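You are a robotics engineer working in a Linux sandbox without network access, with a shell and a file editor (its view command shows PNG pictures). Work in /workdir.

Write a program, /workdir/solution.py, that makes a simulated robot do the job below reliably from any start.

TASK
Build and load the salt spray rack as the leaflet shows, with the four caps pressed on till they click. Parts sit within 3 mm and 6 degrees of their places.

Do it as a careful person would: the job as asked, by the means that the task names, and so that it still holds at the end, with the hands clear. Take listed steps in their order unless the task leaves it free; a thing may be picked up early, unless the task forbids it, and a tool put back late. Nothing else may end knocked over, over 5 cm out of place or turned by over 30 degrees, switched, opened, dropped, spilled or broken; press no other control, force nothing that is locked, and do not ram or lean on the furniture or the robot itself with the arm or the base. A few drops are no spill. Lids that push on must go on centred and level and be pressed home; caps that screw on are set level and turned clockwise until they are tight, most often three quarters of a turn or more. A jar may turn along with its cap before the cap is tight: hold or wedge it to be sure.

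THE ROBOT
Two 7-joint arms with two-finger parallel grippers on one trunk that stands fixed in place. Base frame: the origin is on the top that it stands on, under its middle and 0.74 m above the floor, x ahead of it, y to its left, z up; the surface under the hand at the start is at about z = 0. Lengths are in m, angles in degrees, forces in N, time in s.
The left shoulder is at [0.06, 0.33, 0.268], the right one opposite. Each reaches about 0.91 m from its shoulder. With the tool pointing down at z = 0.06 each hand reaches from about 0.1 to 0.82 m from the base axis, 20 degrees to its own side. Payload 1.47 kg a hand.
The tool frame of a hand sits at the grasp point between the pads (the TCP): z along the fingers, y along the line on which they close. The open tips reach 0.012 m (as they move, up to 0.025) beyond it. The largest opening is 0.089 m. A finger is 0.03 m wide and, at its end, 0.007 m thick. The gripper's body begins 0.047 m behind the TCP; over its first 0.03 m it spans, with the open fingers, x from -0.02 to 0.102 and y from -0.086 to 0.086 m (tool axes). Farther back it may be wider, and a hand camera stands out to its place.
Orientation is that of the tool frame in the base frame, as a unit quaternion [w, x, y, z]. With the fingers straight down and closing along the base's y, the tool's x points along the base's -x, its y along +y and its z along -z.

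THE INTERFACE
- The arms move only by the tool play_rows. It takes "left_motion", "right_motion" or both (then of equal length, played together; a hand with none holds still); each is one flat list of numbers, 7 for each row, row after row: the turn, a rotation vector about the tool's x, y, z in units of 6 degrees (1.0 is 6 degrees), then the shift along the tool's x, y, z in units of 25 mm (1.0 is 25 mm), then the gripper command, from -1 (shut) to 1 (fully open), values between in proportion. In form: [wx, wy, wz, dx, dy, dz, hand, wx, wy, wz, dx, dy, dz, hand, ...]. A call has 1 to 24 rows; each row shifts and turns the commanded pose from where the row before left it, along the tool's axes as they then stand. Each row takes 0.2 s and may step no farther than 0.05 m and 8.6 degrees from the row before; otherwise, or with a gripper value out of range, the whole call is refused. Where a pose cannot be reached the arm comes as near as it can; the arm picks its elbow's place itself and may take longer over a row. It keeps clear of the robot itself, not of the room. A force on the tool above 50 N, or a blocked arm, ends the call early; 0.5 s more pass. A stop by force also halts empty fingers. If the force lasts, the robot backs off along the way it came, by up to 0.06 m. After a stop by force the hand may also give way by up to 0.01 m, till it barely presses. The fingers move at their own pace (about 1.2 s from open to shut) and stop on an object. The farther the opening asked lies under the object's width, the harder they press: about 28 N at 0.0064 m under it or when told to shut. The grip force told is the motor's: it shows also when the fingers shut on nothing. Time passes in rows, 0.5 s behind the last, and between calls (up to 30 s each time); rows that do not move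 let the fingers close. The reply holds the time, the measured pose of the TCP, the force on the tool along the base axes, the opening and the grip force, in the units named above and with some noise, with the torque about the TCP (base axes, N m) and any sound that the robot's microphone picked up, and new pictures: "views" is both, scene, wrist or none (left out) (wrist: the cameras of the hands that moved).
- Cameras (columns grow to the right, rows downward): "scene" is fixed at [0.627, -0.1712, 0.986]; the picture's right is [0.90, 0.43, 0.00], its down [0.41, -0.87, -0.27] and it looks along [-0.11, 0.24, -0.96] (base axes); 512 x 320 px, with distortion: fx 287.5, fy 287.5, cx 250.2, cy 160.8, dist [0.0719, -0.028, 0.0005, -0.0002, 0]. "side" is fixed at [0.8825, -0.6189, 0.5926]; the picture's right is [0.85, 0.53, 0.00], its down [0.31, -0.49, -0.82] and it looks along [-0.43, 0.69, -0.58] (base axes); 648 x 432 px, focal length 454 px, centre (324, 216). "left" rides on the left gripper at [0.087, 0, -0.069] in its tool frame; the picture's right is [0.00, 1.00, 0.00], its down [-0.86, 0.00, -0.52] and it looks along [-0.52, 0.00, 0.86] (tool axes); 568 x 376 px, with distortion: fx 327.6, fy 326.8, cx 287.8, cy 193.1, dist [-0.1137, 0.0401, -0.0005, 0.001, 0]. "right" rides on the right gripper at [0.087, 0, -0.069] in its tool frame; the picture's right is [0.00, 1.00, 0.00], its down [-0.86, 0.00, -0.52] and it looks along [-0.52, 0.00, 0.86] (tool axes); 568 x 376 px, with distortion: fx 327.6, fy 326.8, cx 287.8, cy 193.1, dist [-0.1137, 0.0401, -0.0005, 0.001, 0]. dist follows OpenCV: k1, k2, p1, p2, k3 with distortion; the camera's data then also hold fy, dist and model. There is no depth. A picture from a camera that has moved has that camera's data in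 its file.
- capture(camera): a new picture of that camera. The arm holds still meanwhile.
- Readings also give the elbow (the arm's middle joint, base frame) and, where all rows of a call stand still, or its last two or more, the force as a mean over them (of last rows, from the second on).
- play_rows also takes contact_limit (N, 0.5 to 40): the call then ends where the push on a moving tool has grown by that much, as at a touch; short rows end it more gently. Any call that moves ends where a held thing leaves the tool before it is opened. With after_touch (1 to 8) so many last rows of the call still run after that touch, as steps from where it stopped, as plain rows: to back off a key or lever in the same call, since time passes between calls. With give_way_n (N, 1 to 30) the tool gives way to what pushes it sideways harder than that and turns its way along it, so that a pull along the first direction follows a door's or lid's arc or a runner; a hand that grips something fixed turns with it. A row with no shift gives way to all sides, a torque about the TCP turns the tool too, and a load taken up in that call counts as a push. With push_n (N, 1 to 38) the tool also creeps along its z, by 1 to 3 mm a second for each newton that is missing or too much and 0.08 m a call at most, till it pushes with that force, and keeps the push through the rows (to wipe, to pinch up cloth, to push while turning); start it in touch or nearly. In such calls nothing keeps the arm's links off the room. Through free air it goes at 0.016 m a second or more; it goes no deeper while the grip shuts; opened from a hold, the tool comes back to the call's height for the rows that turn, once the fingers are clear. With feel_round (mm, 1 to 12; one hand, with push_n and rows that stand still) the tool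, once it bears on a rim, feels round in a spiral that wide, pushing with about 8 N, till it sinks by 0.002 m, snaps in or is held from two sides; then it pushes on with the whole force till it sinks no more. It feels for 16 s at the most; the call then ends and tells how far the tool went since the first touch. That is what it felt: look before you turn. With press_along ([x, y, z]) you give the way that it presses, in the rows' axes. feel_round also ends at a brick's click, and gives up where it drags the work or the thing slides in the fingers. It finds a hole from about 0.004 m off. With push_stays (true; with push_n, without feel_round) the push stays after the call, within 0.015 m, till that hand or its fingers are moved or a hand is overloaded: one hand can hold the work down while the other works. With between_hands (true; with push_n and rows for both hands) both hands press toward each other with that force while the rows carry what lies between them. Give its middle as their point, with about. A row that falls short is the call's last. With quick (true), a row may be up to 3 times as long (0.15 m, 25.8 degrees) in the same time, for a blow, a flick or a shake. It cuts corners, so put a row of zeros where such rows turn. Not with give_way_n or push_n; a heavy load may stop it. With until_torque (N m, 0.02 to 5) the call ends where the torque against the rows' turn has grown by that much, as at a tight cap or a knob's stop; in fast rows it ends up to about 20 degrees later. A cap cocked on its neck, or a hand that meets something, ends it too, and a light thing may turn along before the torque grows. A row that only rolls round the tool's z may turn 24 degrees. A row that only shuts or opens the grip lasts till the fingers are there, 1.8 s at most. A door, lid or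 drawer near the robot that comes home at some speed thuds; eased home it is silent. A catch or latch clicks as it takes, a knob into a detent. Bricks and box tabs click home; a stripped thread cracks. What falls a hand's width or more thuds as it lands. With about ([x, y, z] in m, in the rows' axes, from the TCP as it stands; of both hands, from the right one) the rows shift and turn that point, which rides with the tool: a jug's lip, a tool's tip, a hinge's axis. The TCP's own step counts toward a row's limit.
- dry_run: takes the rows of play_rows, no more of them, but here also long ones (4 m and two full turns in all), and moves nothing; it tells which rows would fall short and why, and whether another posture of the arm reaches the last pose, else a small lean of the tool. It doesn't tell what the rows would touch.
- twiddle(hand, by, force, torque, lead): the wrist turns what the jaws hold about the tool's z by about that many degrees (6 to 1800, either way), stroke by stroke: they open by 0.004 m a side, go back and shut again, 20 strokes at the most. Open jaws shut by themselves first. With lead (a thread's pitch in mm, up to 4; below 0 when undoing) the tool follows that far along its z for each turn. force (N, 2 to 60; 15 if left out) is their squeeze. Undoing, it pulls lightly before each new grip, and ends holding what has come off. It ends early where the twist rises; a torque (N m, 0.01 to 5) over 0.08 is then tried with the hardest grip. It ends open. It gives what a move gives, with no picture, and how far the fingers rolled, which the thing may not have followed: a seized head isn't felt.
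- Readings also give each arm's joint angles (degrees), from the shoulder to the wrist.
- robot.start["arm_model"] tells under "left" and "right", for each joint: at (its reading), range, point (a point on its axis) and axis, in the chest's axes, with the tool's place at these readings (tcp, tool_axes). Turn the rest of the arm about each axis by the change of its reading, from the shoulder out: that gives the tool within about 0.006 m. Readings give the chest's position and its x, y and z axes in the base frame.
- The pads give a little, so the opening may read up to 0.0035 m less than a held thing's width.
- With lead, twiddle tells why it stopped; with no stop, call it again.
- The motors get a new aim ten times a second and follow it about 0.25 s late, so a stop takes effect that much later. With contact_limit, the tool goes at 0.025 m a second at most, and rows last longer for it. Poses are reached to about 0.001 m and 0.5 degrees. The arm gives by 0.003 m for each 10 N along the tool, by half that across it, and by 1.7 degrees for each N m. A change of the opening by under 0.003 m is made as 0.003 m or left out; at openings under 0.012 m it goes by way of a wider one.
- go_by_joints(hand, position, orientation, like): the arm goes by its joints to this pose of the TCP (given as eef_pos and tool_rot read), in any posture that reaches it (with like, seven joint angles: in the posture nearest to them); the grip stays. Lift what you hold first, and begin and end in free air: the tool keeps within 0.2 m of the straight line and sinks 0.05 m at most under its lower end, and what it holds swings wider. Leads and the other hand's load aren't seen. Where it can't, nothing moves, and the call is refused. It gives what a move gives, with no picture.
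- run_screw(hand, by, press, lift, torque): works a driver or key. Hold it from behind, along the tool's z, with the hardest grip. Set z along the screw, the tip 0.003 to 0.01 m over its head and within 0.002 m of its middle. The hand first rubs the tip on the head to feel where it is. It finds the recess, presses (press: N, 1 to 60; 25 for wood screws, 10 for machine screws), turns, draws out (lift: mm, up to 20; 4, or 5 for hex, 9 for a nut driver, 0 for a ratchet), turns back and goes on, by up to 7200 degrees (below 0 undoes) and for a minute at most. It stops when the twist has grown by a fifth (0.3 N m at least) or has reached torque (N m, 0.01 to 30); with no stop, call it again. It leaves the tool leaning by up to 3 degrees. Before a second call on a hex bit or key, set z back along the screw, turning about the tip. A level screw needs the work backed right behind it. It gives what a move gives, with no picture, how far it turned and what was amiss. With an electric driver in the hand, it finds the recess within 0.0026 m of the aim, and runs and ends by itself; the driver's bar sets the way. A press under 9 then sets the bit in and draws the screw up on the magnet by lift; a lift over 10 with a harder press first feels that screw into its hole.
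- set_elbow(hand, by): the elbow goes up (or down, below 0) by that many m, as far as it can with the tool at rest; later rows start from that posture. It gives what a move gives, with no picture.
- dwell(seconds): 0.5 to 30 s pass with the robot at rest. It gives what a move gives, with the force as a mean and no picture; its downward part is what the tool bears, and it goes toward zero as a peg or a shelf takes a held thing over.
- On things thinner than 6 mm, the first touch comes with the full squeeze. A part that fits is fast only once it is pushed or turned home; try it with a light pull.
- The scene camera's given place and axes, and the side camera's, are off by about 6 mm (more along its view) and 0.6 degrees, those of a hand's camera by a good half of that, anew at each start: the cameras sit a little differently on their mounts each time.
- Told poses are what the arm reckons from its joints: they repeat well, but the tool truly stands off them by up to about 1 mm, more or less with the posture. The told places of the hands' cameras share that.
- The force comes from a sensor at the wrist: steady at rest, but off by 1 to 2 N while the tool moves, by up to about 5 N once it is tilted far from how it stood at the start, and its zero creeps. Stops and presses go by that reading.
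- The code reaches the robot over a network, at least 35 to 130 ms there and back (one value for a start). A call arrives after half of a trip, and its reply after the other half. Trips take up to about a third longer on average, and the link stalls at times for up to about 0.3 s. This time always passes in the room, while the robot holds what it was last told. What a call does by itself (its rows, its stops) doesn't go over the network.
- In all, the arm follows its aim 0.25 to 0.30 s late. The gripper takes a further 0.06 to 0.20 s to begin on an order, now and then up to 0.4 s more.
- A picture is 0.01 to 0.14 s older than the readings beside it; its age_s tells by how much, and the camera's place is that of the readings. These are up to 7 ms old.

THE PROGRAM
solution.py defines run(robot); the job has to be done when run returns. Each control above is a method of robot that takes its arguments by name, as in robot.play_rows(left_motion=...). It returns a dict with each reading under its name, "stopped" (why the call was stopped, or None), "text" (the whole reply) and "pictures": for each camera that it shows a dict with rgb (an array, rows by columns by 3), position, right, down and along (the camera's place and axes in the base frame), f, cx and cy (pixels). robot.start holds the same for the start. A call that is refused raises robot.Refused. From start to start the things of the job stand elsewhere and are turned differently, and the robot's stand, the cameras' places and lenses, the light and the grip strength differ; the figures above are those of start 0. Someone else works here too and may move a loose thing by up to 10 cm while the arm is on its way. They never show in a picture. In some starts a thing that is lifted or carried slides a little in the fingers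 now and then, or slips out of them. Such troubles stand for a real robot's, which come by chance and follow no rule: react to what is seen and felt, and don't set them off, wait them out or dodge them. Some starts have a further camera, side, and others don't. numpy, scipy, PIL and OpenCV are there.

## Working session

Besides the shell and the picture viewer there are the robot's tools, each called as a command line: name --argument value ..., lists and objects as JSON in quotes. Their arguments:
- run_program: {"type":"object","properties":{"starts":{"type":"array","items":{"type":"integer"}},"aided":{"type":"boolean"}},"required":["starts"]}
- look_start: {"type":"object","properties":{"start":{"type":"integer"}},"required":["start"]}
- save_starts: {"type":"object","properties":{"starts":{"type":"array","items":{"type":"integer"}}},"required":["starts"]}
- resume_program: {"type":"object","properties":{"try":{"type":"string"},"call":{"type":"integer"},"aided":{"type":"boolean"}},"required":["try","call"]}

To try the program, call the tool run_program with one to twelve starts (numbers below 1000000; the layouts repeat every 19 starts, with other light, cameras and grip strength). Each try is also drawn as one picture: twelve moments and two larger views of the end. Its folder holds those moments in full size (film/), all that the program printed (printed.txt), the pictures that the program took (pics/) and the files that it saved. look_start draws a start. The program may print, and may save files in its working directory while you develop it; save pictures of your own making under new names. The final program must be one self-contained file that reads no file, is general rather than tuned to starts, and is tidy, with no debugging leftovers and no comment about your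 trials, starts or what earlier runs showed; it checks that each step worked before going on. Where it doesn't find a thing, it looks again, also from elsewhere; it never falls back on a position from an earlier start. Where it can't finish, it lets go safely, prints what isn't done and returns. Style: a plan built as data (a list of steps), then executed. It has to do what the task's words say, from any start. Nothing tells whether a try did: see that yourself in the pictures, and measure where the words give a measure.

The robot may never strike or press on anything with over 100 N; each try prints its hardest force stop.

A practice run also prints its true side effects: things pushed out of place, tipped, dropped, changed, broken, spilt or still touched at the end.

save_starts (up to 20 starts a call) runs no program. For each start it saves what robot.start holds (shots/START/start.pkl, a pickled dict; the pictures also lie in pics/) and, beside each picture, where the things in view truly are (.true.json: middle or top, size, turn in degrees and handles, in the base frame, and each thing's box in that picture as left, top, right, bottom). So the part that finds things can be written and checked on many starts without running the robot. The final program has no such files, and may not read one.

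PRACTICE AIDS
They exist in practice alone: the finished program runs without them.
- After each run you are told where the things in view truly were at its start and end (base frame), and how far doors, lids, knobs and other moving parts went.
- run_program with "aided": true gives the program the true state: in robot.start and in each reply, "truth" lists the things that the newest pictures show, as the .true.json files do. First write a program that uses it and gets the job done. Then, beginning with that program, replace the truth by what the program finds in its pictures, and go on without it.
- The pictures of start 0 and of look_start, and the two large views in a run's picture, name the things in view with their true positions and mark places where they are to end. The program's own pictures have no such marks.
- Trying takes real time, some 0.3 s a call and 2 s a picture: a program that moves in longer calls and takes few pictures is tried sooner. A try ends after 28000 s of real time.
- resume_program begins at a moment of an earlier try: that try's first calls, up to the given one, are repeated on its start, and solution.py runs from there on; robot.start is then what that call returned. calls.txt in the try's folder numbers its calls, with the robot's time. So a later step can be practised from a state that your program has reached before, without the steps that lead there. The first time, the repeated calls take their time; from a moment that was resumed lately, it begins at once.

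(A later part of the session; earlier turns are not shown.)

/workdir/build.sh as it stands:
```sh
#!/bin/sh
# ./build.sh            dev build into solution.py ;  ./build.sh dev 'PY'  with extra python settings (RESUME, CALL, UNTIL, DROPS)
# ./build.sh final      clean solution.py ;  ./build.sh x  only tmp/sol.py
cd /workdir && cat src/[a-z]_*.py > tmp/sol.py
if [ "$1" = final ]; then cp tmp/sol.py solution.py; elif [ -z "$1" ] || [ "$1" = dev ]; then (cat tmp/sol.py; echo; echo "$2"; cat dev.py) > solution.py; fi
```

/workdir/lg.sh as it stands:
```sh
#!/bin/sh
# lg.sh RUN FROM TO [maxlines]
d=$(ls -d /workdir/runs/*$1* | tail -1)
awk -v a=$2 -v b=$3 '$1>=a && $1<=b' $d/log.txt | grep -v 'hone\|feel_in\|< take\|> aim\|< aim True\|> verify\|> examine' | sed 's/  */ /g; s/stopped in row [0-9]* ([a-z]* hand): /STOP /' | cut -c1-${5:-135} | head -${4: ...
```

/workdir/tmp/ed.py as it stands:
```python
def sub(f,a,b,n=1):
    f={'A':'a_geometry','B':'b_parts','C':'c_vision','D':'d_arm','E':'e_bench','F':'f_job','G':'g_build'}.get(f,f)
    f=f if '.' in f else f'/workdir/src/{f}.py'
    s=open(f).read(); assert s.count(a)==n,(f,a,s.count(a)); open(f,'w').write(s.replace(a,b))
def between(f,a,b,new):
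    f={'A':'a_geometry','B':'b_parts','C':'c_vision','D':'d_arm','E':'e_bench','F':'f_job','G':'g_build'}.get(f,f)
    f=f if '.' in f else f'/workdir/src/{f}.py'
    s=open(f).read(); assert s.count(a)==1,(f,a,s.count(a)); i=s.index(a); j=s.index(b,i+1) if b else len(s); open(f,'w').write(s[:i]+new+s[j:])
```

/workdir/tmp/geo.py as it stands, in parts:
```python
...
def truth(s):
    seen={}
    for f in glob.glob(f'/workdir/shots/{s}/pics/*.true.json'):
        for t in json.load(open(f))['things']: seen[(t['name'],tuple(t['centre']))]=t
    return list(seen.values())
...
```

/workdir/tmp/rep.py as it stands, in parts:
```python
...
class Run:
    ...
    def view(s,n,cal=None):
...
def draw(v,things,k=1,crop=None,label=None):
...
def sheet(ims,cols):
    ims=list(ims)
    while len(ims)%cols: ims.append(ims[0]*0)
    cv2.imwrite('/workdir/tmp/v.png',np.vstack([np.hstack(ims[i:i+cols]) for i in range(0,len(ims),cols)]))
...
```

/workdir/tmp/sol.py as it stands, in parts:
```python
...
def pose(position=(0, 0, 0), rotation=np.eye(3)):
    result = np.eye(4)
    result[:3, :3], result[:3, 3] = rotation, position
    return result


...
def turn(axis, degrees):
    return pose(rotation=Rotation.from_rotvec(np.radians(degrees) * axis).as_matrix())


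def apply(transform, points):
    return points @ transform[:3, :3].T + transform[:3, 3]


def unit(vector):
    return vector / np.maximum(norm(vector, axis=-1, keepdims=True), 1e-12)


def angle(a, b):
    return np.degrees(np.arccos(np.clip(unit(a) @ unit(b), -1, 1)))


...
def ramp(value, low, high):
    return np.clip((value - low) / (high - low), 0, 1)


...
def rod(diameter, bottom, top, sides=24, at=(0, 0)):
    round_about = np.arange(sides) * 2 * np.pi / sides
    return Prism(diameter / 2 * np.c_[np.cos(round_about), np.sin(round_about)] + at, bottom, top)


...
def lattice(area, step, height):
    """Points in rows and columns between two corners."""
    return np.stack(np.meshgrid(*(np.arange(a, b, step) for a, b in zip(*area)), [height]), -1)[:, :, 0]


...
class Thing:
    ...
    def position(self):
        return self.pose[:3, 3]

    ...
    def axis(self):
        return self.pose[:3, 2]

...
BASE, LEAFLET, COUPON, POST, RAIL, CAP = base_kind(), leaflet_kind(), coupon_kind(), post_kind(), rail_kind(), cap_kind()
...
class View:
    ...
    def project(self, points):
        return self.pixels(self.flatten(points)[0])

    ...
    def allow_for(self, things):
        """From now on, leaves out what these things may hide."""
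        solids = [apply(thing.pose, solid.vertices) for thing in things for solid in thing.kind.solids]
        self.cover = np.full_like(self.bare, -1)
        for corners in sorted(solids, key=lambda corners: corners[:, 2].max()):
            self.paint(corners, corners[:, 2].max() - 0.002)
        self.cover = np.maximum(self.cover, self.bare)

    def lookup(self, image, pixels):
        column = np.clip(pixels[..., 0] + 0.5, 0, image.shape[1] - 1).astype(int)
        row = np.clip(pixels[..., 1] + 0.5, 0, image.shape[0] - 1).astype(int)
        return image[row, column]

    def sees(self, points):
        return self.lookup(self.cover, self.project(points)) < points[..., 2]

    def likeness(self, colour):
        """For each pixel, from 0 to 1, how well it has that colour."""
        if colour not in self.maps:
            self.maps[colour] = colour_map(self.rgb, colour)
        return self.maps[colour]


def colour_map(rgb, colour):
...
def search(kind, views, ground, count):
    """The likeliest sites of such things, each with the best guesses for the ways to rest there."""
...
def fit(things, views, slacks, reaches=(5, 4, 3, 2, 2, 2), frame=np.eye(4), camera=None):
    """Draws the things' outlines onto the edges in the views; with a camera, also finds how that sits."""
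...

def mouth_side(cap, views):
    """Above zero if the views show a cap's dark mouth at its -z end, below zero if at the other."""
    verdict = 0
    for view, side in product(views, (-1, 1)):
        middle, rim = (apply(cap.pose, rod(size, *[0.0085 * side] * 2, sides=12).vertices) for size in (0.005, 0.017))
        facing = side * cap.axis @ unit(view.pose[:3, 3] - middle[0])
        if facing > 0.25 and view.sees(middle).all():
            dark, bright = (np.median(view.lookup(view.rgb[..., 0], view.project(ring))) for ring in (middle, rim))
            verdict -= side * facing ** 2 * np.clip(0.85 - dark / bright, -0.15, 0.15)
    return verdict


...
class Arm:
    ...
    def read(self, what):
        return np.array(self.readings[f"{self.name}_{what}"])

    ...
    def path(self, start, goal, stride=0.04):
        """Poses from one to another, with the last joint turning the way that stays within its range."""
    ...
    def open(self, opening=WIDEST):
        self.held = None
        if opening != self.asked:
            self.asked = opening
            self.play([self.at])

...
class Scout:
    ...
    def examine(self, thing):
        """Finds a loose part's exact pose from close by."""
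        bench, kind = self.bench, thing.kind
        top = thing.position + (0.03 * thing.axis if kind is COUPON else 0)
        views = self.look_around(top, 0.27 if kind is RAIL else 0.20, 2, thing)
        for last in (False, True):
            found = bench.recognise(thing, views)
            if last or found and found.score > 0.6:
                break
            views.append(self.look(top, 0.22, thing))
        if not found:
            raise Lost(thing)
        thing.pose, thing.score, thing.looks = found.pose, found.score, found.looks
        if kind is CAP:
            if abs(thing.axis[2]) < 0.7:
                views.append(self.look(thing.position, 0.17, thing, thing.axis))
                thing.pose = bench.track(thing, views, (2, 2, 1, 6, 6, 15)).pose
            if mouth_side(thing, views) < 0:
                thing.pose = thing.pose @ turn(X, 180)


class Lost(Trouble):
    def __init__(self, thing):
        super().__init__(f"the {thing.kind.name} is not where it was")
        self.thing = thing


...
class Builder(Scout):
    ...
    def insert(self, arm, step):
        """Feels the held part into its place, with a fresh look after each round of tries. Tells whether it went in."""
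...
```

```bash
cd /workdir; ls -d runs/017*; for d in runs/017*; do echo $d $(ls $d | grep -v state_ | grep -v '^b_' | tr '\n' ' ') $(tail -1 $d/log.txt 2>/dev/null | cut -c1-80); done; free -m; df -h /workdir | tail -1
```

```text
runs/017_start100
runs/017_start102
runs/017_start103
runs/017_start105
runs/017_start107
runs/017_start108
runs/017_start109
runs/017_start111
runs/017_start112
runs/017_start96
runs/017_start97
runs/017_start99
runs/017_start100 log.txt pics printed.txt solution.py 61 adopt rail[ 615.8 -100.3 23.4] t0 s0.86 | rail[ 553.7 -100.1 23.3] t0
runs/017_start102 calls.txt film film.png log.txt pics printed.txt solution.py 684 > mend
runs/017_start103 calls.txt film film.png log.txt pics printed.txt solution.py 645 > mend
runs/017_start105 log.txt pics printed.txt solution.py 61 adopt rail[564.8 -49.8 22.4] t1 s0.89 | rail[502.4 -49.7 23.1] t0 s0.79
runs/017_start107 calls.txt film film.png log.txt pics printed.txt solution.py 673 > mend
runs/017_start108 calls.txt film film.png log.txt pics printed.txt solution.py 752 > mend
runs/017_start109 log.txt pics printed.txt solution.py 61 adopt rail[665.3 -48.6 22.5] t0 s0.91 | rail[603.1 -48.7 23. ] t0 s0.84
runs/017_start111 log.txt pics printed.txt solution.py 61 adopt post[ 454.7 -280.2 57.1] t0 s0.86 | post[ 524.8 -280.4 57.7] t1
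runs/017_start112 calls.txt film film.png log.txt pics printed.txt solution.py 758 > mend
runs/017_start96 log.txt pics printed.txt solution.py 61 adopt rail[615.4 -49.4 22.9] t0 s0.94 | rail[553.1 -49.5 23.3] t0 s0.85
runs/017_start97 log.txt pics printed.txt solution.py 61 adopt rail[616.1 1. 22. ] t0 s0.67 | rail[553.9 1.2 22.4] t0 s0.64
runs/017_start99 log.txt pics printed.txt solution.py 61 adopt rail[615.6 0.7 23.1] t0 s0.95 | rail[553.4 0.4 23.2] t0 s0.88
               total        used        free      shared  buff/cache   available
Mem:            3984         276        3801          13          60        3708
Swap:              0           0           0
/dev/vda        252G  2.5G   79G   4% /
```

```bash
cd /workdir && ./lg.sh 017_start108 450 530 60; echo ------; ./lg.sh 017_start112 0 110 30 170; echo ...; ./lg.sh 017_start112 465 540 30 170
```

```text
 453 track cap [v443, v448, v453] d[-0.1 -0.1 0.1] r[ 2.2 1.3 -0.4] s0.89
 453 < examine cap[ 379.3 -365.4 11.3] t94 s0.95
 453 > take far left cap pressed on cap[ 379.3 -365.4 11.3] t94 s0.95
 453 choose_grasp 5.4 right foot/-12 sh0 open37
 458 track cap [v458] d[-0.2 -0.3 -0.2] r[-0. 0. 0.2] s0.82
 463 . r [ 367.5 -367.6 31.7] F [-1.1, 0.8, -0.5] w 0.0372 
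 465 close_on True right foot/-12 w21.6 F27.6 off[ 0.4 0. -0.5] tw-11
 466 > hand_over right far left cap pressed on
 472 track cap [v472] d[-0.4 0.3 0.6] r[-0. -0.3 0. ] s0.98
 478 . l [524.6 255.6 200.7] F [1.2, 0.4, 0.6] w 0.0344 
 480 close_on False left top/0 w33.9 F27.3 off[0.3 0.2 0.2] tw-80
 482 !! hand_over the left hand did not get hold of the cap
 482 > mend the left hand did not get hold of the cap
 482 > set_down right
 488 . r [ 609.8 -282.2 41.5] F [-1.2, 0.4, 0.0] w 0.0216 STOP the force on the t
 490 > attempt far left cap pressed on
 506 track cap [v495, v500, v506] d[ 0. -0.5 -0.5] r[-5.6 1.2 -1.6] s0.64
 506 < examine cap[ 622.3 -279.4 21.5] t84 s0.63
 506 > take far left cap pressed on cap[ 622.3 -279.4 21.5] t84 s0.63
 506 choose_grasp 4.0 right foot/0 sh0 open37
 512 track cap [v512] d[-0.9 -1.8 -0. ] r[-0. -0. 0.3] s0.23
 512 !! take the cap has moved
 512 > mend the cap has moved
 512 > attempt far left cap pressed on
 527 track cap [v517, v522, v527] d[ 0.1 -0.2 0.2] r[-0.6 4. 0.3] s0.94
 527 < examine cap[ 622.1 -280.4 21.4] t86 s0.93
 527 > take far left cap pressed on cap[ 622.1 -280.4 21.4] t86 s0.93
 527 choose_grasp 3.8 right foot/0 sh0 open37
------
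 0 > survey 0
 39 find_fixture base[328.7 -30.4 21.9] t1 s0.25
 39 find_fixture leaflet[ 312.4 -127.6 132.1] t29 s0.46
 39 chart_mat board[ 545. -199.8 -0. ] t0 s0.34 clutter 24741
 39 adopt rail[ 665. -148.9 21.6] t0 s0.70 | rail[ 602.8 -148.9 21.7] t0 s0.61
 39 > calibrate left [v7, v10, v13, v17, v20]
 54 !! calibrate the left camera does not agree with the base
 54 > mend the left camera does not agree with the base
 54 > survey 0.02
 92 find_fixture base[ 489.2 -149.1 21.6] t0 s0.71
 92 find_fixture leaflet[ 310.2 -127.4 133. ] t30 s0.54
 92 chart_mat board[ 544.5 -147.2 -0. ] t0 s0.55 clutter 8040
 92 adopt rail[ 664.9 -149.4 21.8] t0 s0.70 | rail[ 602.5 -149.2 22.1] t0 s0.67
 92 > calibrate left [v61, v64, v67, v71, v74]
 102 < calibrate [v79, v82, v85, v89, v92] [4. 3.6 4.5] [0.03, 0.09, -0.17] base[ 490.1 -149.4 22. ] t0 s0.71
 102 > calibrate right [v61, v64, v67, v71, v74]
...
 465 . r [444.8 -53.7 146. ] F [-1.9, -0.7, 22.8] w 0.0 
 466 . r [445.2 -53.7 145.1] F [-2.5, -1.4, 26.4] w 0.0 snap 
 470 sight near left cap pressed on [v470] cap[444.9 -54.9 112.7] t0 s1.00 off [ 0.3 -0.4 0.2]
 470 > attempt far right cap pressed on
 479 < examine cap[ 636.8 -440.7 18.5] t0 s0.99
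 479 > take far right cap pressed on cap[ 636.8 -440.7 18.5] t0 s0.99
 479 choose_grasp 0.6 right top/0 sh0 open38
 484 track cap [v484] d[-0.1 0. 0. ] r[ 0. -0. 0.] s0.00
 484 !! take the cap has moved
 484 > mend the cap has moved
 484 > attempt far right cap pressed on
 500 !! examine the cap is not where it was
 500 > mend the cap is not where it was
 500 > hunt cap [ 636.8 -440.7 18.5]
 510 adopt cap[ 727.5 -461.7 8.5] t0 s0.98 | cap[ 628.6 -380.7 18.8] t0 s1.00
 510 > attempt far right cap pressed on
 519 < examine cap[ 628.8 -380.8 18.9] t0 s0.97
 519 > take far right cap pressed on cap[ 628.8 -380.8 18.9] t0 s0.97
 519 choose_grasp 0.6 right top/0 sh0 open38
 524 track cap [v524] d[ 0.5 -0.3 -0. ] r[ 0. -0. -0.8] s0.98
 529 . r [ 628.9 -381.4 42.6] F [-0.2, -0.1, 0.1] w 0.0376 
 531 close_on True right top/0 w21.6 F28.0 off[-0.3 -0.4 0.2] tw60
 532 > insert right far right cap pressed on
 536 track cap [v536] d[-0.1 -0.4 0.4] r[ 0. 0.5 -0. ] s0.97
 536 carry_rack base[ 490.8 -149.7 22. ] t0 s0.71 by [ 1. -0.3 0. ] yaw 0.04
 537 . r [ 535.6 -245.5 153.2] F [-0.4, -0.1, 0.1] w 0.0216 
```

```bash
cd /workdir && uptime; cat > tmp/t22.py <<'E'
from rep import *
R=Run('017_start108'); ims=[]
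print([n for n in R.files if 466<n<530])
for n in (472,473,495,500,506,512):
    v=R.view(n); ref=R.view(512)
    caps=[t for t in ref.things if t.kind is S.CAP and t.position[2]<.05]
    if n<480:
        h=R.view(472).held; ims.append(draw(v,[h],3,(h.position,380,300)))
    else: ims.append(draw(v,caps,3,(caps[0].position,380,300)))
sheet(ims,3)
E
cd tmp && OMP_NUM_THREADS=1 python3 t22.py
```

```text
 06:11:21 up  8:02,  0 users,  load average: 0.46, 0.21, 0.54
[472, 473, 495, 500, 506, 512, 517, 522, 527]
```

View /workdir/tmp/v.png

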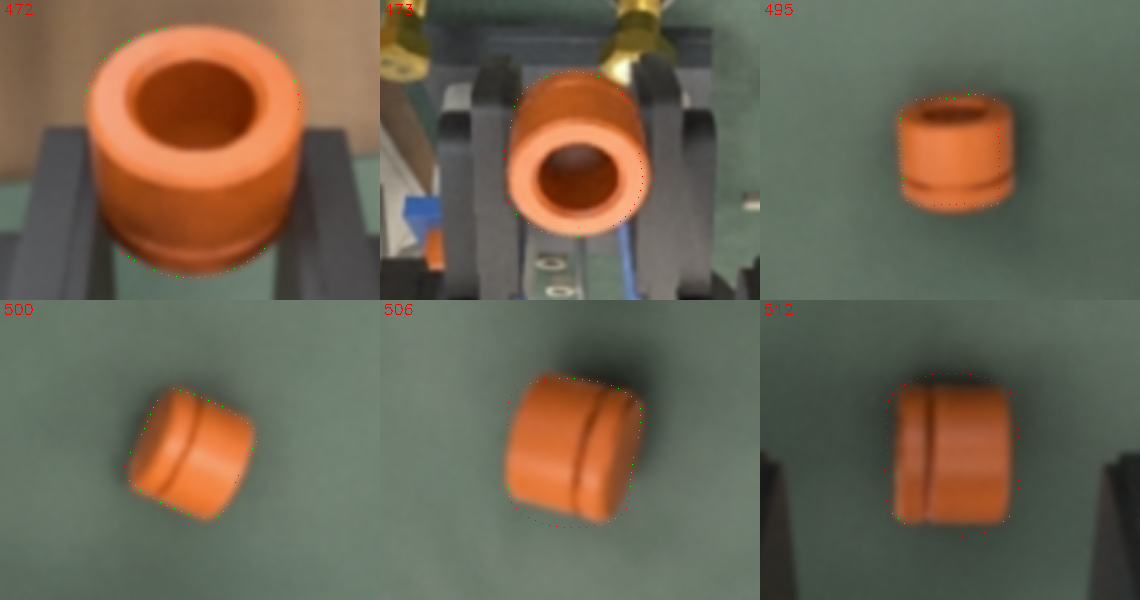

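```bash
cd /workdir && cat > tmp/t22.py <<'E'
from rep import *
R=Run('017_start108'); ims=[]
ref=R.view(458); cap=[t for t in ref.things if t.kind is S.CAP and t.position[2]<.05][0]
print(cap.axis, cap.position)
vs=[R.view(n) for n in (443,448,453,458)]
for v in vs:
    ims.append(draw(v,[cap],3,(cap.position,280,240))); print(v.n, S.mouth_side(cap,[v]), cap.axis@S.unit(v.pose[:3,3]-cap.position))
sheet(ims,4)
E
cd tmp && OMP_NUM_THREADS=1 python3 t22.py; cd ..; ./lg.sh 017_start108 530 600 40
```

```text
[ 1.   0.1 -0.1] [ 0.4 -0.4  0. ]
443 0 0.11595295925313093
448 0 -0.12095563101362745
453 0.0007778774433746849 0.30798360634155353
458 -0.03713599350995631 0.6021380143593756
 533 track cap [v533] d[ 0.3 0.2 -0.1] r[-0. 0. -0.7] s0.91
 538 . r [ 640.6 -280.6 38.2] F [-0.9, 0.5, -0.5] w 0.0364 
 540 close_on True right foot/0 w20.4 F28.0 off[ 0.1 -1.2 0.5] tw3
 541 > hand_over right far left cap pressed on
 548 track cap [v548] d[-0.9 0.1 0.6] r[-0. 0.5 0. ] s0.92
 554 . l [513.3 262. 192.9] F [0.2, -0.1, 0.1] w 0.0344 
 556 close_on True left top/0 w21.6 F27.8 off[ 0.9 0.4 -0.1] tw26
 561 < hand_over left 
 561 > set_down left
 565 . l [520.6 240.1 43.4] F [0.8, 0.0, 0.8] w 0.0216 STOP the force on the too
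 567 > attempt far left cap pressed on
 577 < examine cap[520. 240.2 18.2] t0 s1.00
 577 > take far left cap pressed on cap[520. 240.2 18.2] t0 s1.00
 577 choose_grasp 0.5 left top/0 sh0 open38
 582 track cap [v582] d[-0.2 0.4 0. ] r[ 0. -0. -1.1] s0.97
 587 . l [519.4 240.1 41.7] F [0.7, -0.1, 0.8] w 0.0381 
 589 close_on True left top/0 w22.1 F27.9 off[-0.3 -0.6 0.1] tw53
 590 > insert left far left cap pressed on
 594 track cap [v594] d[-0. -0.1 0.4] r[-0. 0.6 0. ] s0.93
 594 carry_rack base[489.6 -99.7 22. ] t0 s0.48 by [-0.4 -0.4 0. ] yaw -0.04
 595 . l [535.4 -4.2 153.6] F [0.7, -0.1, 0.7] w 0.0221 
 599 > lower left far left cap pressed on
 600 . l [535.9 -4.7 146.2] F [0.5, -0.3, 1.4] w 0.0221 STOP the force on the too
 600 > press left 17
```

View /workdir/tmp/v.png

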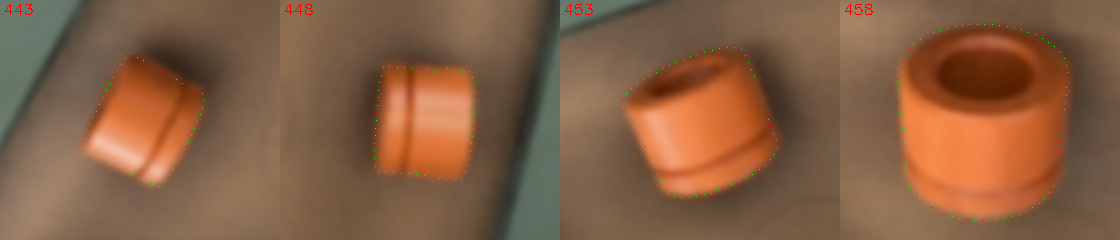

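```bash
cd /workdir && python3 - <<'E'
import sys; sys.path.insert(0,'tmp')
from ed import *
between('C','def mouth_side(cap, views):',None,'''def mouth_cue(cap, view):
    """Above zero if a view shows a cap's dark mouth at its -z end or a closed face at the other, else below."""
    sight = unit(view.pose[:3, 3] - cap.position) @ cap.axis
    middle, rim = (apply(cap.pose, rod(size, *[0.0085 * np.sign(sight)] * 2, sides=12).vertices) for size in (0.005, 0.017))
    dark, bright = (np.median(view.lookup(view.rgb[..., 0], view.project(ring))) for ring in (middle, rim))
    return np.sign(sight) * ramp(abs(sight), 0.35, 0.9) * view.sees(middle).all() * np.clip(dark / bright - 0.85, -0.15, 0.15)


def groove_cue(cap, view):
    """Above zero if a view shows the groove around a cap toward its +z end, below zero if toward the other."""
    ring = rod(0.021, 0, 0).vertices
    ring = ring[unit(ring) @ unit(apply(inv(cap.pose), view.pose[:3, 3])) > 0.45]
    ring = ring[view.sees(apply(cap.pose, ring))]
    if len(ring) < 3:
        return 0
    side = apply(cap.pose, ring + np.linspace(-0.006, 0.006, 25)[:, None, None] * Z)
    profile = cv2.remap(view.rgb[..., 0], np.float32(view.project(side)), None, cv2.INTER_CUBIC).mean(1)
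    dips = 1 - profile[4:-4] / np.minimum(profile[:-8], profile[8:])
    return max(dips[-6:].max(), 0) - max(dips[:6].max(), 0)


def righted(cap, views):
    """A cap's best fit, with its closed end at +z: by its outline alone, one that lies may point several ways."""
    def verdict(seen):
        return np.mean([mouth_cue(seen, view) + groove_cue(seen, view) for view in views])

    tries = [Thing(CAP, pose(cap.position) @ turn(Z, yaw) @ pose(-cap.position) @ cap.pose)
             for yaw in (range(0, 180, 30) if abs(cap.axis[2]) < 0.7 else (0,))]
    for seen in tries:
        fit([seen], views, (2, 2, 1, 4, 4, 15))
    best = max(tries, key=lambda seen: seen.score + 2 * abs(verdict(seen)))
    return replace(best, pose=best.pose @ turn(X, 180 * (verdict(best) < 0)))
''')
between('F','''        thing.pose, thing.score, thing.looks = found.pose, found.score, found.looks
''','''class Lost''','''        if kind is CAP:
            found = righted(found, views)
        thing.pose, thing.score, thing.looks = found.pose, found.score, found.looks


''')
sub('C','''        if colour not in self.maps:
            self.maps[colour] = colour_map(self.rgb, colour)
''','''        if colour not in self.maps:
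            self.maps = {colour: colour_map(self.rgb, colour)}
''')
E
./build.sh x; cat > tmp/t23.py <<'E'
from rep import *
import re
for d in sorted(glob.glob('/workdir/runs/0[01][0-9]_*')):
    if not os.path.exists(d+'/log.txt') or not os.path.exists(d+'/calls.txt') or int(d.split('/')[-1][:3])<9: continue
    R=Run(d); L=open(d+'/log.txt').read().split('\n'); a=None
    for l in L:
        if '> examine cap' in l: a=int(l.split()[0])
        m=re.search(r'< examine +cap\[(.*?)\] t(\d+)',l)
        if m and a is not None:
            b=int(l.split()[0]); ns=[n for n in R.files if a<n<=b][:2]; nxt=[n for n in R.files if n>b]
            if len(ns)<2 or not nxt: continue
            p=np.array([float(x) for x in m.group(1).split()])/1e3
            ref=R.view(nxt[0]); cap=min([t for t in ref.things if t.kind is S.CAP],key=lambda t:np.linalg.norm(t.position-p))
            vs=[R.view(n) for n in ns]
            for v in vs: v.allow_for([t for t in ref.things if t is not cap])
            r=S.righted(cap,vs)
            print(d[-12:],b,'t%3.0f'%S.angle(cap.axis,S.Z),'chg%4.0f'%S.angle(cap.axis,r.axis),'s%.2f'%r.score,'mouth',*['%.2f'%S.mouth_cue(r,v) for v in vs],'groove',*['%.2f'%S.groove_cue(r,v) for v in vs])
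E
cd tmp && OMP_NUM_THREADS=1 python3 t23.py
```

```text
/009_start58 431 t  0 chg   1 s0.97 mouth 0.15 0.14 groove 0.00 0.00
/009_start58 474 t  0 chg   0 s1.00 mouth 0.14 0.15 groove 0.00 0.00
/009_start58 517 t  0 chg   0 s1.00 mouth 0.15 0.15 groove 0.00 0.00
/009_start58 560 t180 chg   0 s0.98 mouth 0.15 0.15 groove 0.00 0.00
/009_start58 611 t  0 chg   1 s0.92 mouth 0.15 0.15 groove 0.00 0.00
/009_start58 657 t180 chg   1 s0.96 mouth 0.15 0.15 groove 0.00 0.00
/009_start58 710 t  0 chg   1 s0.93 mouth 0.15 0.15 groove 0.00 0.00
/009_start63 367 t  0 chg   1 s1.00 mouth 0.15 0.15 groove 0.00 0.00
/009_start63 411 t  0 chg   0 s1.00 mouth 0.15 0.15 groove 0.00 0.00
/009_start63 455 t  0 chg   0 s1.00 mouth 0.15 0.15 groove 0.00 0.00
/009_start63 499 t  0 chg   0 s0.99 mouth 0.15 0.15 groove 0.00 0.00
/009_start63 550 t 87 chg   1 s0.85 mouth 0.00 0.00 groove 0.15 0.11
/009_start63 576 t 85 chg   0 s0.81 mouth 0.04 -0.00 groove 0.07 0.18
/009_start63 602 t 86 chg   1 s0.80 mouth 0.04 0.00 groove 0.05 0.17
/009_start63 625 t 85 chg   1 s0.78 mouth 0.05 0.00 groove 0.04 0.19
/009_start63 661 t 87 chg   0 s1.00 mouth 0.00 -0.00 groove 0.18 0.04
/009_start63 696 t 86 chg   0 s0.99 mouth 0.00 -0.00 groove 0.13 0.02
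/009_start63 752 t 86 chg   0 s0.97 mouth 0.00 0.00 groove 0.17 0.04
/009_start63 787 t 86 chg   0 s1.00 mouth 0.00 -0.00 groove 0.13 0.06
/009_start63 822 t 87 chg   0 s0.97 mouth 0.00 0.00 groove 0.10 0.03
/009_start63 861 t 89 chg   2 s0.96 mouth 0.00 -0.00 groove 0.11 0.05
/010_start60 401 t  0 chg   2 s1.00 mouth 0.15 0.15 groove 0.00 0.00
/010_start60 442 t  0 chg   2 s0.98 mouth 0.15 0.15 groove 0.00 0.00
/010_start70 357 t  0 chg   1 s1.00 mouth 0.15 0.15 groove 0.00 0.00
/010_start70 398 t  0 chg   0 s1.00 mouth 0.15 0.15 groove 0.00 0.00
/010_start70 447 t  0 chg   1 s0.97 mouth 0.15 0.15 groove 0.00 0.00
/010_start70 529 t  0 chg   0 s0.98 mouth 0.15 0.15 groove 0.00 0.00
/010_start70 550 t  0 chg   2 s0.97 mouth 0.15 0.15 groove 0.00 0.00
/010_start70 642 t 85 chg   2 s0.80 mouth -0.00 0.00 groove 0.18 0.16
/010_start70 665 t 86 chg   2 s0.92 mouth 0.01 0.00 groove 0.10 0.16
/010_start70 690 t 85 chg   3 s0.94 mouth 0.01 0.00 groove 0.11 0.15
/010_start70 717 t 92 chg 179 s0.87 mouth -0.00 0.00 groove 0.18 0.15
/010_start70 764 t180 chg   0 s0.97 mouth 0.15 0.15 groove 0.00 0.00
/010_start70 817 t  0 chg   0 s1.00 mouth 0.15 0.15 groove 0.00 0.00
/010_start73 355 t  0 chg   1 s0.98 mouth 0.15 0.15 groove 0.00 0.00
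/010_start73 394 t  0 chg   0 s1.00 mouth 0.15 0.15 groove 0.00 0.00
/010_start73 440 t  0 chg   1 s1.00 mouth 0.15 0.15 groove 0.00 0.00
/010_start73 517 t  0 chg   0 s0.99 mouth 0.15 0.15 groove 0.00 0.00
/010_start73 602 t  0 chg   1 s0.99 mouth 0.15 0.15 groove 0.00 0.00
/010_start73 638 t  0 chg   1 s0.98 mouth 0.15 0.15 groove 0.00 0.00
/010_start78 331 t  0 chg   1 s1.00 mouth 0.15 0.15 groove 0.00 0.00
/010_start78 367 t  0 chg   0 s1.00 mouth 0.15 0.15 groove 0.00 0.00
/010_start78 448 t  0 chg   0 s1.00 mouth 0.15 0.15 groove 0.00 0.00
/010_start78 490 t  0 chg   0 s1.00 mouth 0.15 0.15 groove 0.00 0.00
/014_start60 401 t  0 chg   2 s0.98 mouth 0.15 0.15 groove 0.00 0.00
/014_start60 453 t  0 chg   2 s0.90 mouth 0.15 0.15 groove 0.00 0.00
/014_start60 473 t  0 chg   1 s0.98 mouth 0.15 0.15 groove 0.00 0.00
/014_start60 491 t  0 chg   2 s0.97 mouth 0.14 0.15 groove 0.00 0.00
/014_start60 506 t  0 chg   2 s0.98 mouth 0.15 0.15 groove 0.00 0.00
/014_start60 554 t  0 chg   2 s0.84 mouth 0.13 0.14 groove 0.00 0.00
/014_start60 601 t 87 chg   0 s0.94 mouth 0.00 0.00 groove 0.12 0.13
/014_start60 629 t 89 chg  90 s0.83 mouth 0.00 0.00 groove 0.14 0.15
/014_start60 650 t 87 chg   1 s0.76 mouth -0.00 0.10 groove 0.19 0.04
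/014_start60 677 t 88 chg   1 s0.89 mouth 0.02 -0.00 groove 0.10 0.16
/014_start60 704 t 87 chg   1 s0.95 mouth 0.00 0.00 groove 0.16 0.11
/014_start60 732 t 86 chg   1 s0.89 mouth 0.00 0.03 groove 0.15 0.08
/014_start60 759 t 86 chg  93 s0.95 mouth -0.00 0.00 groove 0.17 0.11
/014_start60 779 t 87 chg   1 s0.87 mouth 0.00 0.04 groove 0.13 0.14
/014_start60 806 t 86 chg   2 s0.92 mouth 0.00 0.00 groove 0.11 0.13
/014_start60 834 t 86 chg   1 s0.94 mouth -0.00 0.04 groove 0.17 0.09
/014_start60 860 t 86 chg  96 s0.93 mouth -0.00 0.00 groove 0.17 0.12
/014_start60 880 t 94 chg  88 s0.91 mouth 0.00 0.00 groove 0.14 0.11
/016_start60 401 t  0 chg   2 s0.99 mouth 0.15 0.15 groove 0.00 0.00
/016_start60 441 t  0 chg   2 s0.98 mouth 0.15 0.15 groove 0.00 0.00
/016_start60 499 t  0 chg   2 s0.97 mouth 0.15 0.15 groove 0.00 0.00
/016_start60 551 t 88 chg   0 s0.97 mouth 0.00 0.00 groove 0.13 0.13
/016_start60 602 t  0 chg   1 s1.00 mouth 0.15 0.15 groove 0.00 0.00
/016_start60 624 t  0 chg   1 s1.00 mouth 0.15 0.15 groove 0.00 0.00
/016_start60 646 t  0 chg   1 s1.00 mouth 0.15 0.15 groove 0.00 0.00
017_start102 305 t  0 chg   1 s1.00 mouth 0.15 0.15 groove 0.00 0.00
017_start102 369 t  0 chg   1 s1.00 mouth 0.15 0.15 groove 0.00 0.00
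017_start102 431 t  0 chg   0 s1.00 mouth 0.15 0.15 groove 0.00 0.00
017_start102 484 t  0 chg   0 s1.00 mouth 0.15 0.15 groove 0.00 0.00
017_start103 308 t  0 chg   1 s1.00 mouth 0.14 0.15 groove 0.00 0.00
017_start103 368 t  0 chg   1 s0.98 mouth 0.15 0.15 groove 0.00 0.00
017_start103 411 t  0 chg   1 s0.99 mouth 0.15 0.15 groove 0.00 0.00
017_start103 451 t  0 chg   1 s0.99 mouth 0.15 0.15 groove 0.00 0.00
017_start107 345 t  0 chg   1 s0.99 mouth 0.15 0.15 groove 0.00 0.00
017_start107 386 t  0 chg   1 s0.97 mouth 0.15 0.15 groove 0.00 0.00
017_start107 441 t  0 chg   1 s0.98 mouth 0.15 0.15 groove 0.00 0.00
017_start107 499 t  0 chg   2 s0.89 mouth 0.15 0.15 groove 0.00 0.00
017_start108 305 t  0 chg   1 s0.99 mouth 0.15 0.15 groove 0.00 0.00
017_start108 347 t  0 chg   0 s1.00 mouth 0.15 0.15 groove 0.00 0.00
017_start108 388 t  0 chg   1 s1.00 mouth 0.15 0.15 groove 0.00 0.00
017_start108 453 t 94 chg 179 s0.94 mouth -0.00 0.00 groove 0.13 0.15
017_start108 506 t 84 chg  92 s0.98 mouth 0.00 0.00 groove 0.12 0.13
017_start108 527 t 86 chg   1 s0.92 mouth -0.00 0.00 groove 0.09 0.14
017_start108 577 t  0 chg   0 s1.00 mouth 0.14 0.15 groove 0.00 0.00
017_start112 362 t  0 chg   2 s0.99 mouth 0.15 0.15 groove 0.00 0.00
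017_start112 421 t  0 chg   1 s1.00 mouth 0.15 0.15 groove 0.00 0.00
017_start112 479 t  0 chg   1 s0.99 mouth 0.15 0.15 groove 0.00 0.00
017_start112 519 t  0 chg   1 s0.97 mouth 0.15 0.15 groove 0.00 0.00
017_start112 577 t  0 chg   1 s1.00 mouth 0.15 0.15 groove 0.00 0.00
```

```bash
cd /workdir && cat > tmp/t24.py <<'E'
from rep import *
for d in sorted(glob.glob('/workdir/runs/017*'))+sorted(glob.glob('/workdir/runs/010*')):
    R=Run(d); ns=sorted(R.files)[:10]; vs=[R.view(n) for n in ns]
    c=[t for t in truth(R.start%19) if 'coupon' in t['name']][0]['centre']; o=np.array([c[0]+.045,c[1]-.3])
    out=[]
    for ways in S.search(S.BASE,vs,lambda sp:S.lattice(((0.25,-0.45),(0.72,0.45)),sp,S.MAT_TOP).reshape(-1,3),6):
        o2=[]
        for _,w in ways:
            t=S.Thing(S.BASE,w); e=np.linalg.norm(t.position[:2]-o)*1e3; S.fit([t],vs,(10,10,.4,.3,.3,6),(12,10,8,6,5,4,3,3))
            o2.append('%.0f>%.0f:%.2f'%(e,np.linalg.norm(t.position[:2]-o)*1e3,t.score))
        out.append(','.join(o2))
    print(d[-8:],' | '.join(out))
E
cd tmp && OMP_NUM_THREADS=1 python3 t24.py
```

```text
start100 3>0:0.65 | 79>76:0.24 | 49>51:0.15 | 100>98:0.23 | 129>129:0.15 | 91>91:0.14
start102 6>1:0.52 | 82>78:0.26 | 114>113:0.13 | 85>80:0.23 | 47>46:0.17 | 129>128:0.18
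start103 2>1:0.56 | 78>77:0.24 | 78>75:0.24 | 188>190:0.14 | 96>92:0.15 | 48>47:0.14
start105 4>3:0.39 | 76>78:0.20 | 76>78:0.22 | 96>95:0.14 | 43>42:0.16 | 481>492:0.17
start107 0>2:0.62 | 120>122:0.13 | 85>78:0.22 | 87>88:0.15 | 58>57:0.14 | 51>50:0.14
start108 2>1:0.48 | 110>113:0.15 | 87>79:0.24 | 66>73:0.28 | 55>55:0.15 | 209>199:0.28
start109 0>2:0.45 | 249>249:0.20 | 244>245:0.18 | 276>278:0.18 | 104>106:0.11 | 187>185:0.18
start111 10>2:0.47 | 86>81:0.17 | 113>114:0.17 | 52>53:0.14 | 51>52:0.16 | 96>97:0.16
start112 256>254:0.24 | 196>201:0.25 | 235>230:0.21 | 629>632:0.05
_start96 6>1:0.73 | 78>76:0.28 | 185>192:0.26 | 74>75:0.12 | 84>77:0.25 | 226>223:0.18
_start97 6>2:0.57 | 82>77:0.26 | 75>74:0.14 | 79>79:0.29 | 204>199:0.18 | 65>66:0.16
_start99 6>2:0.85 | 114>113:0.24 | 79>77:0.28 | 76>74:0.25 | 37>36:0.17 | 265>265:0.17
_start60 4>4:0.46 | 89>83:0.24 | 71>74:0.24 | 120>120:0.15 | 50>50:0.13 | 123>127:0.20
_start70 2>1:0.69 | 118>117:0.17 | 87>81:0.27 | 78>78:0.24 | 48>49:0.14 | 226>223:0.17
_start73 2>1:0.29 | 87>83:0.21 | 78>78:0.12 | 48>45:0.13 | 103>103:0.19 | 225>226:0.21
_start78 6>7:0.41 | 82>81:0.21 | 91>86:0.25 | 229>235:0.15 | 222>221:0.19 | 90>93:0.13
```

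```bash
cd /workdir && cat > tmp/t25.py <<'E'
from rep import *
np.set_printoptions(precision=3)
ims=[]
for d in sorted(glob.glob('/workdir/runs/017*'))+sorted(glob.glob('/workdir/runs/010*')):
    R=Run(d); ns=sorted(R.files)[:10]; vs=[R.view(n) for n in ns]
    c=[t for t in truth(R.start%19) if 'coupon' in t['name']][0]['centre']; o=np.array([c[0]+.045,c[1]-.3,.034])
    s=d[-8:]
    for h in ('right','left'):
        V=[v for v in vs if v.hand==h]
        spots=o+np.array([(x,y,0) for x in (-.03,.03) for y in np.linspace(-.07,.07,15)])
        g=np.vstack([v.lookup(v.raw,v.project(spots[v.sees(spots)])) for v in V]); g=np.median(g,0)
        m=cv2.erode(np.uint8(V[0].bare>0),np.ones((25,25)),borderValue=0)>0
        f=np.median(np.vstack([v.raw[m] for v in V]),0)
        s+=f' | {g.mean():.0f} {g/g.mean()} f{f.mean():.0f} {f/f.mean()}'
    print(s)
    if '112' in d or 'start73' in d:
        for v in (vs[0],vs[4],vs[9]):
            ims+= [cv2.resize(np.uint8(v.raw[:,:,::-1]),None,fx=.6,fy=.6), cv2.resize(cv2.cvtColor(np.uint8(255*S.colour_map(v.raw,'grey')),8),None,fx=.6,fy=.6)]
sheet(ims,4)
E
cd tmp && OMP_NUM_THREADS=1 python3 t25.py
```

```text
start100 | 137 [1.038 1.008 0.954] f43 [1.091 1.004 0.905] | 125 [1.039 1.003 0.958] f42 [1.084 1.002 0.914]
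start102 | 155 [1.02  0.988 0.992] f46 [1.077 0.981 0.942] | 122 [1.023 0.993 0.984] f52 [1.062 0.99  0.948]
start103 | 170 [1.004 1.01  0.986] f51 [1.059 1.008 0.934] | 144 [1.004 1.009 0.987] f71 [1.037 1.004 0.959]
start105 | 153 [0.97  0.99  1.041] f53 [1.011 0.987 1.002] | 148 [0.97  0.981 1.049] f54 [1.023 0.98  0.997]
start107 | 119 [1.039 0.981 0.98 ] f44 [1.072 0.984 0.943] | 114 [1.032 0.985 0.984] f56 [1.052 0.992 0.956]
start108 | 137 [1.044 0.986 0.97 ] f41 [1.096 0.977 0.927] | 132 [1.012 1.    0.987] f52 [1.05  0.988 0.962]
start109 | 146 [0.998 0.995 1.007] f51 [1.03  0.995 0.975] | 124 [0.972 0.995 1.033] f62 [1.005 0.996 0.999]
start111 | 138 [1.048 0.998 0.954] f54 [1.031 1.032 0.937] | 126 [1.021 0.997 0.981] f49 [1.057 0.995 0.948]
start112 | 143 [1.201 0.947 0.852] f48 [1.275 0.936 0.789] | 138 [0.989 0.988 1.022] f47 [1.04  0.991 0.969]
_start96 | 136 [0.943 0.992 1.064] f43 [0.989 0.996 1.015] | 130 [0.954 0.992 1.054] f59 [1.011 1.    0.99 ]
_start97 | 155 [0.997 0.983 1.02 ] f49 [1.063 0.976 0.962] | 150 [1.001 0.983 1.017] f68 [1.042 0.978 0.98 ]
_start99 | 153 [0.999 1.001 1.   ] f54 [1.036 0.998 0.966] | 138 [1.026 1.008 0.966] f65 [1.061 1.007 0.932]
_start60 | 140 [0.994 1.011 0.995] f42 [1.033 1.011 0.956] | 96 [1.039 1.005 0.956] f34 [1.096 1.005 0.899]
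_start70 | 149 [1.003 1.    0.997] f44 [1.059 1.001 0.939] | 119 [1.009 1.006 0.986] f41 [1.077 1.    0.923]
_start73 | 150 [1.025 0.998 0.977] f42 [1.081 0.994 0.926] | 137 [1.035 0.996 0.969] f56 [1.076 0.993 0.931]
_start78 | 158 [1.004 0.997 0.999] f55 [1.022 0.997 0.982] | 118 [0.988 0.996 1.016] f56 [0.998 1.03  0.972]
```

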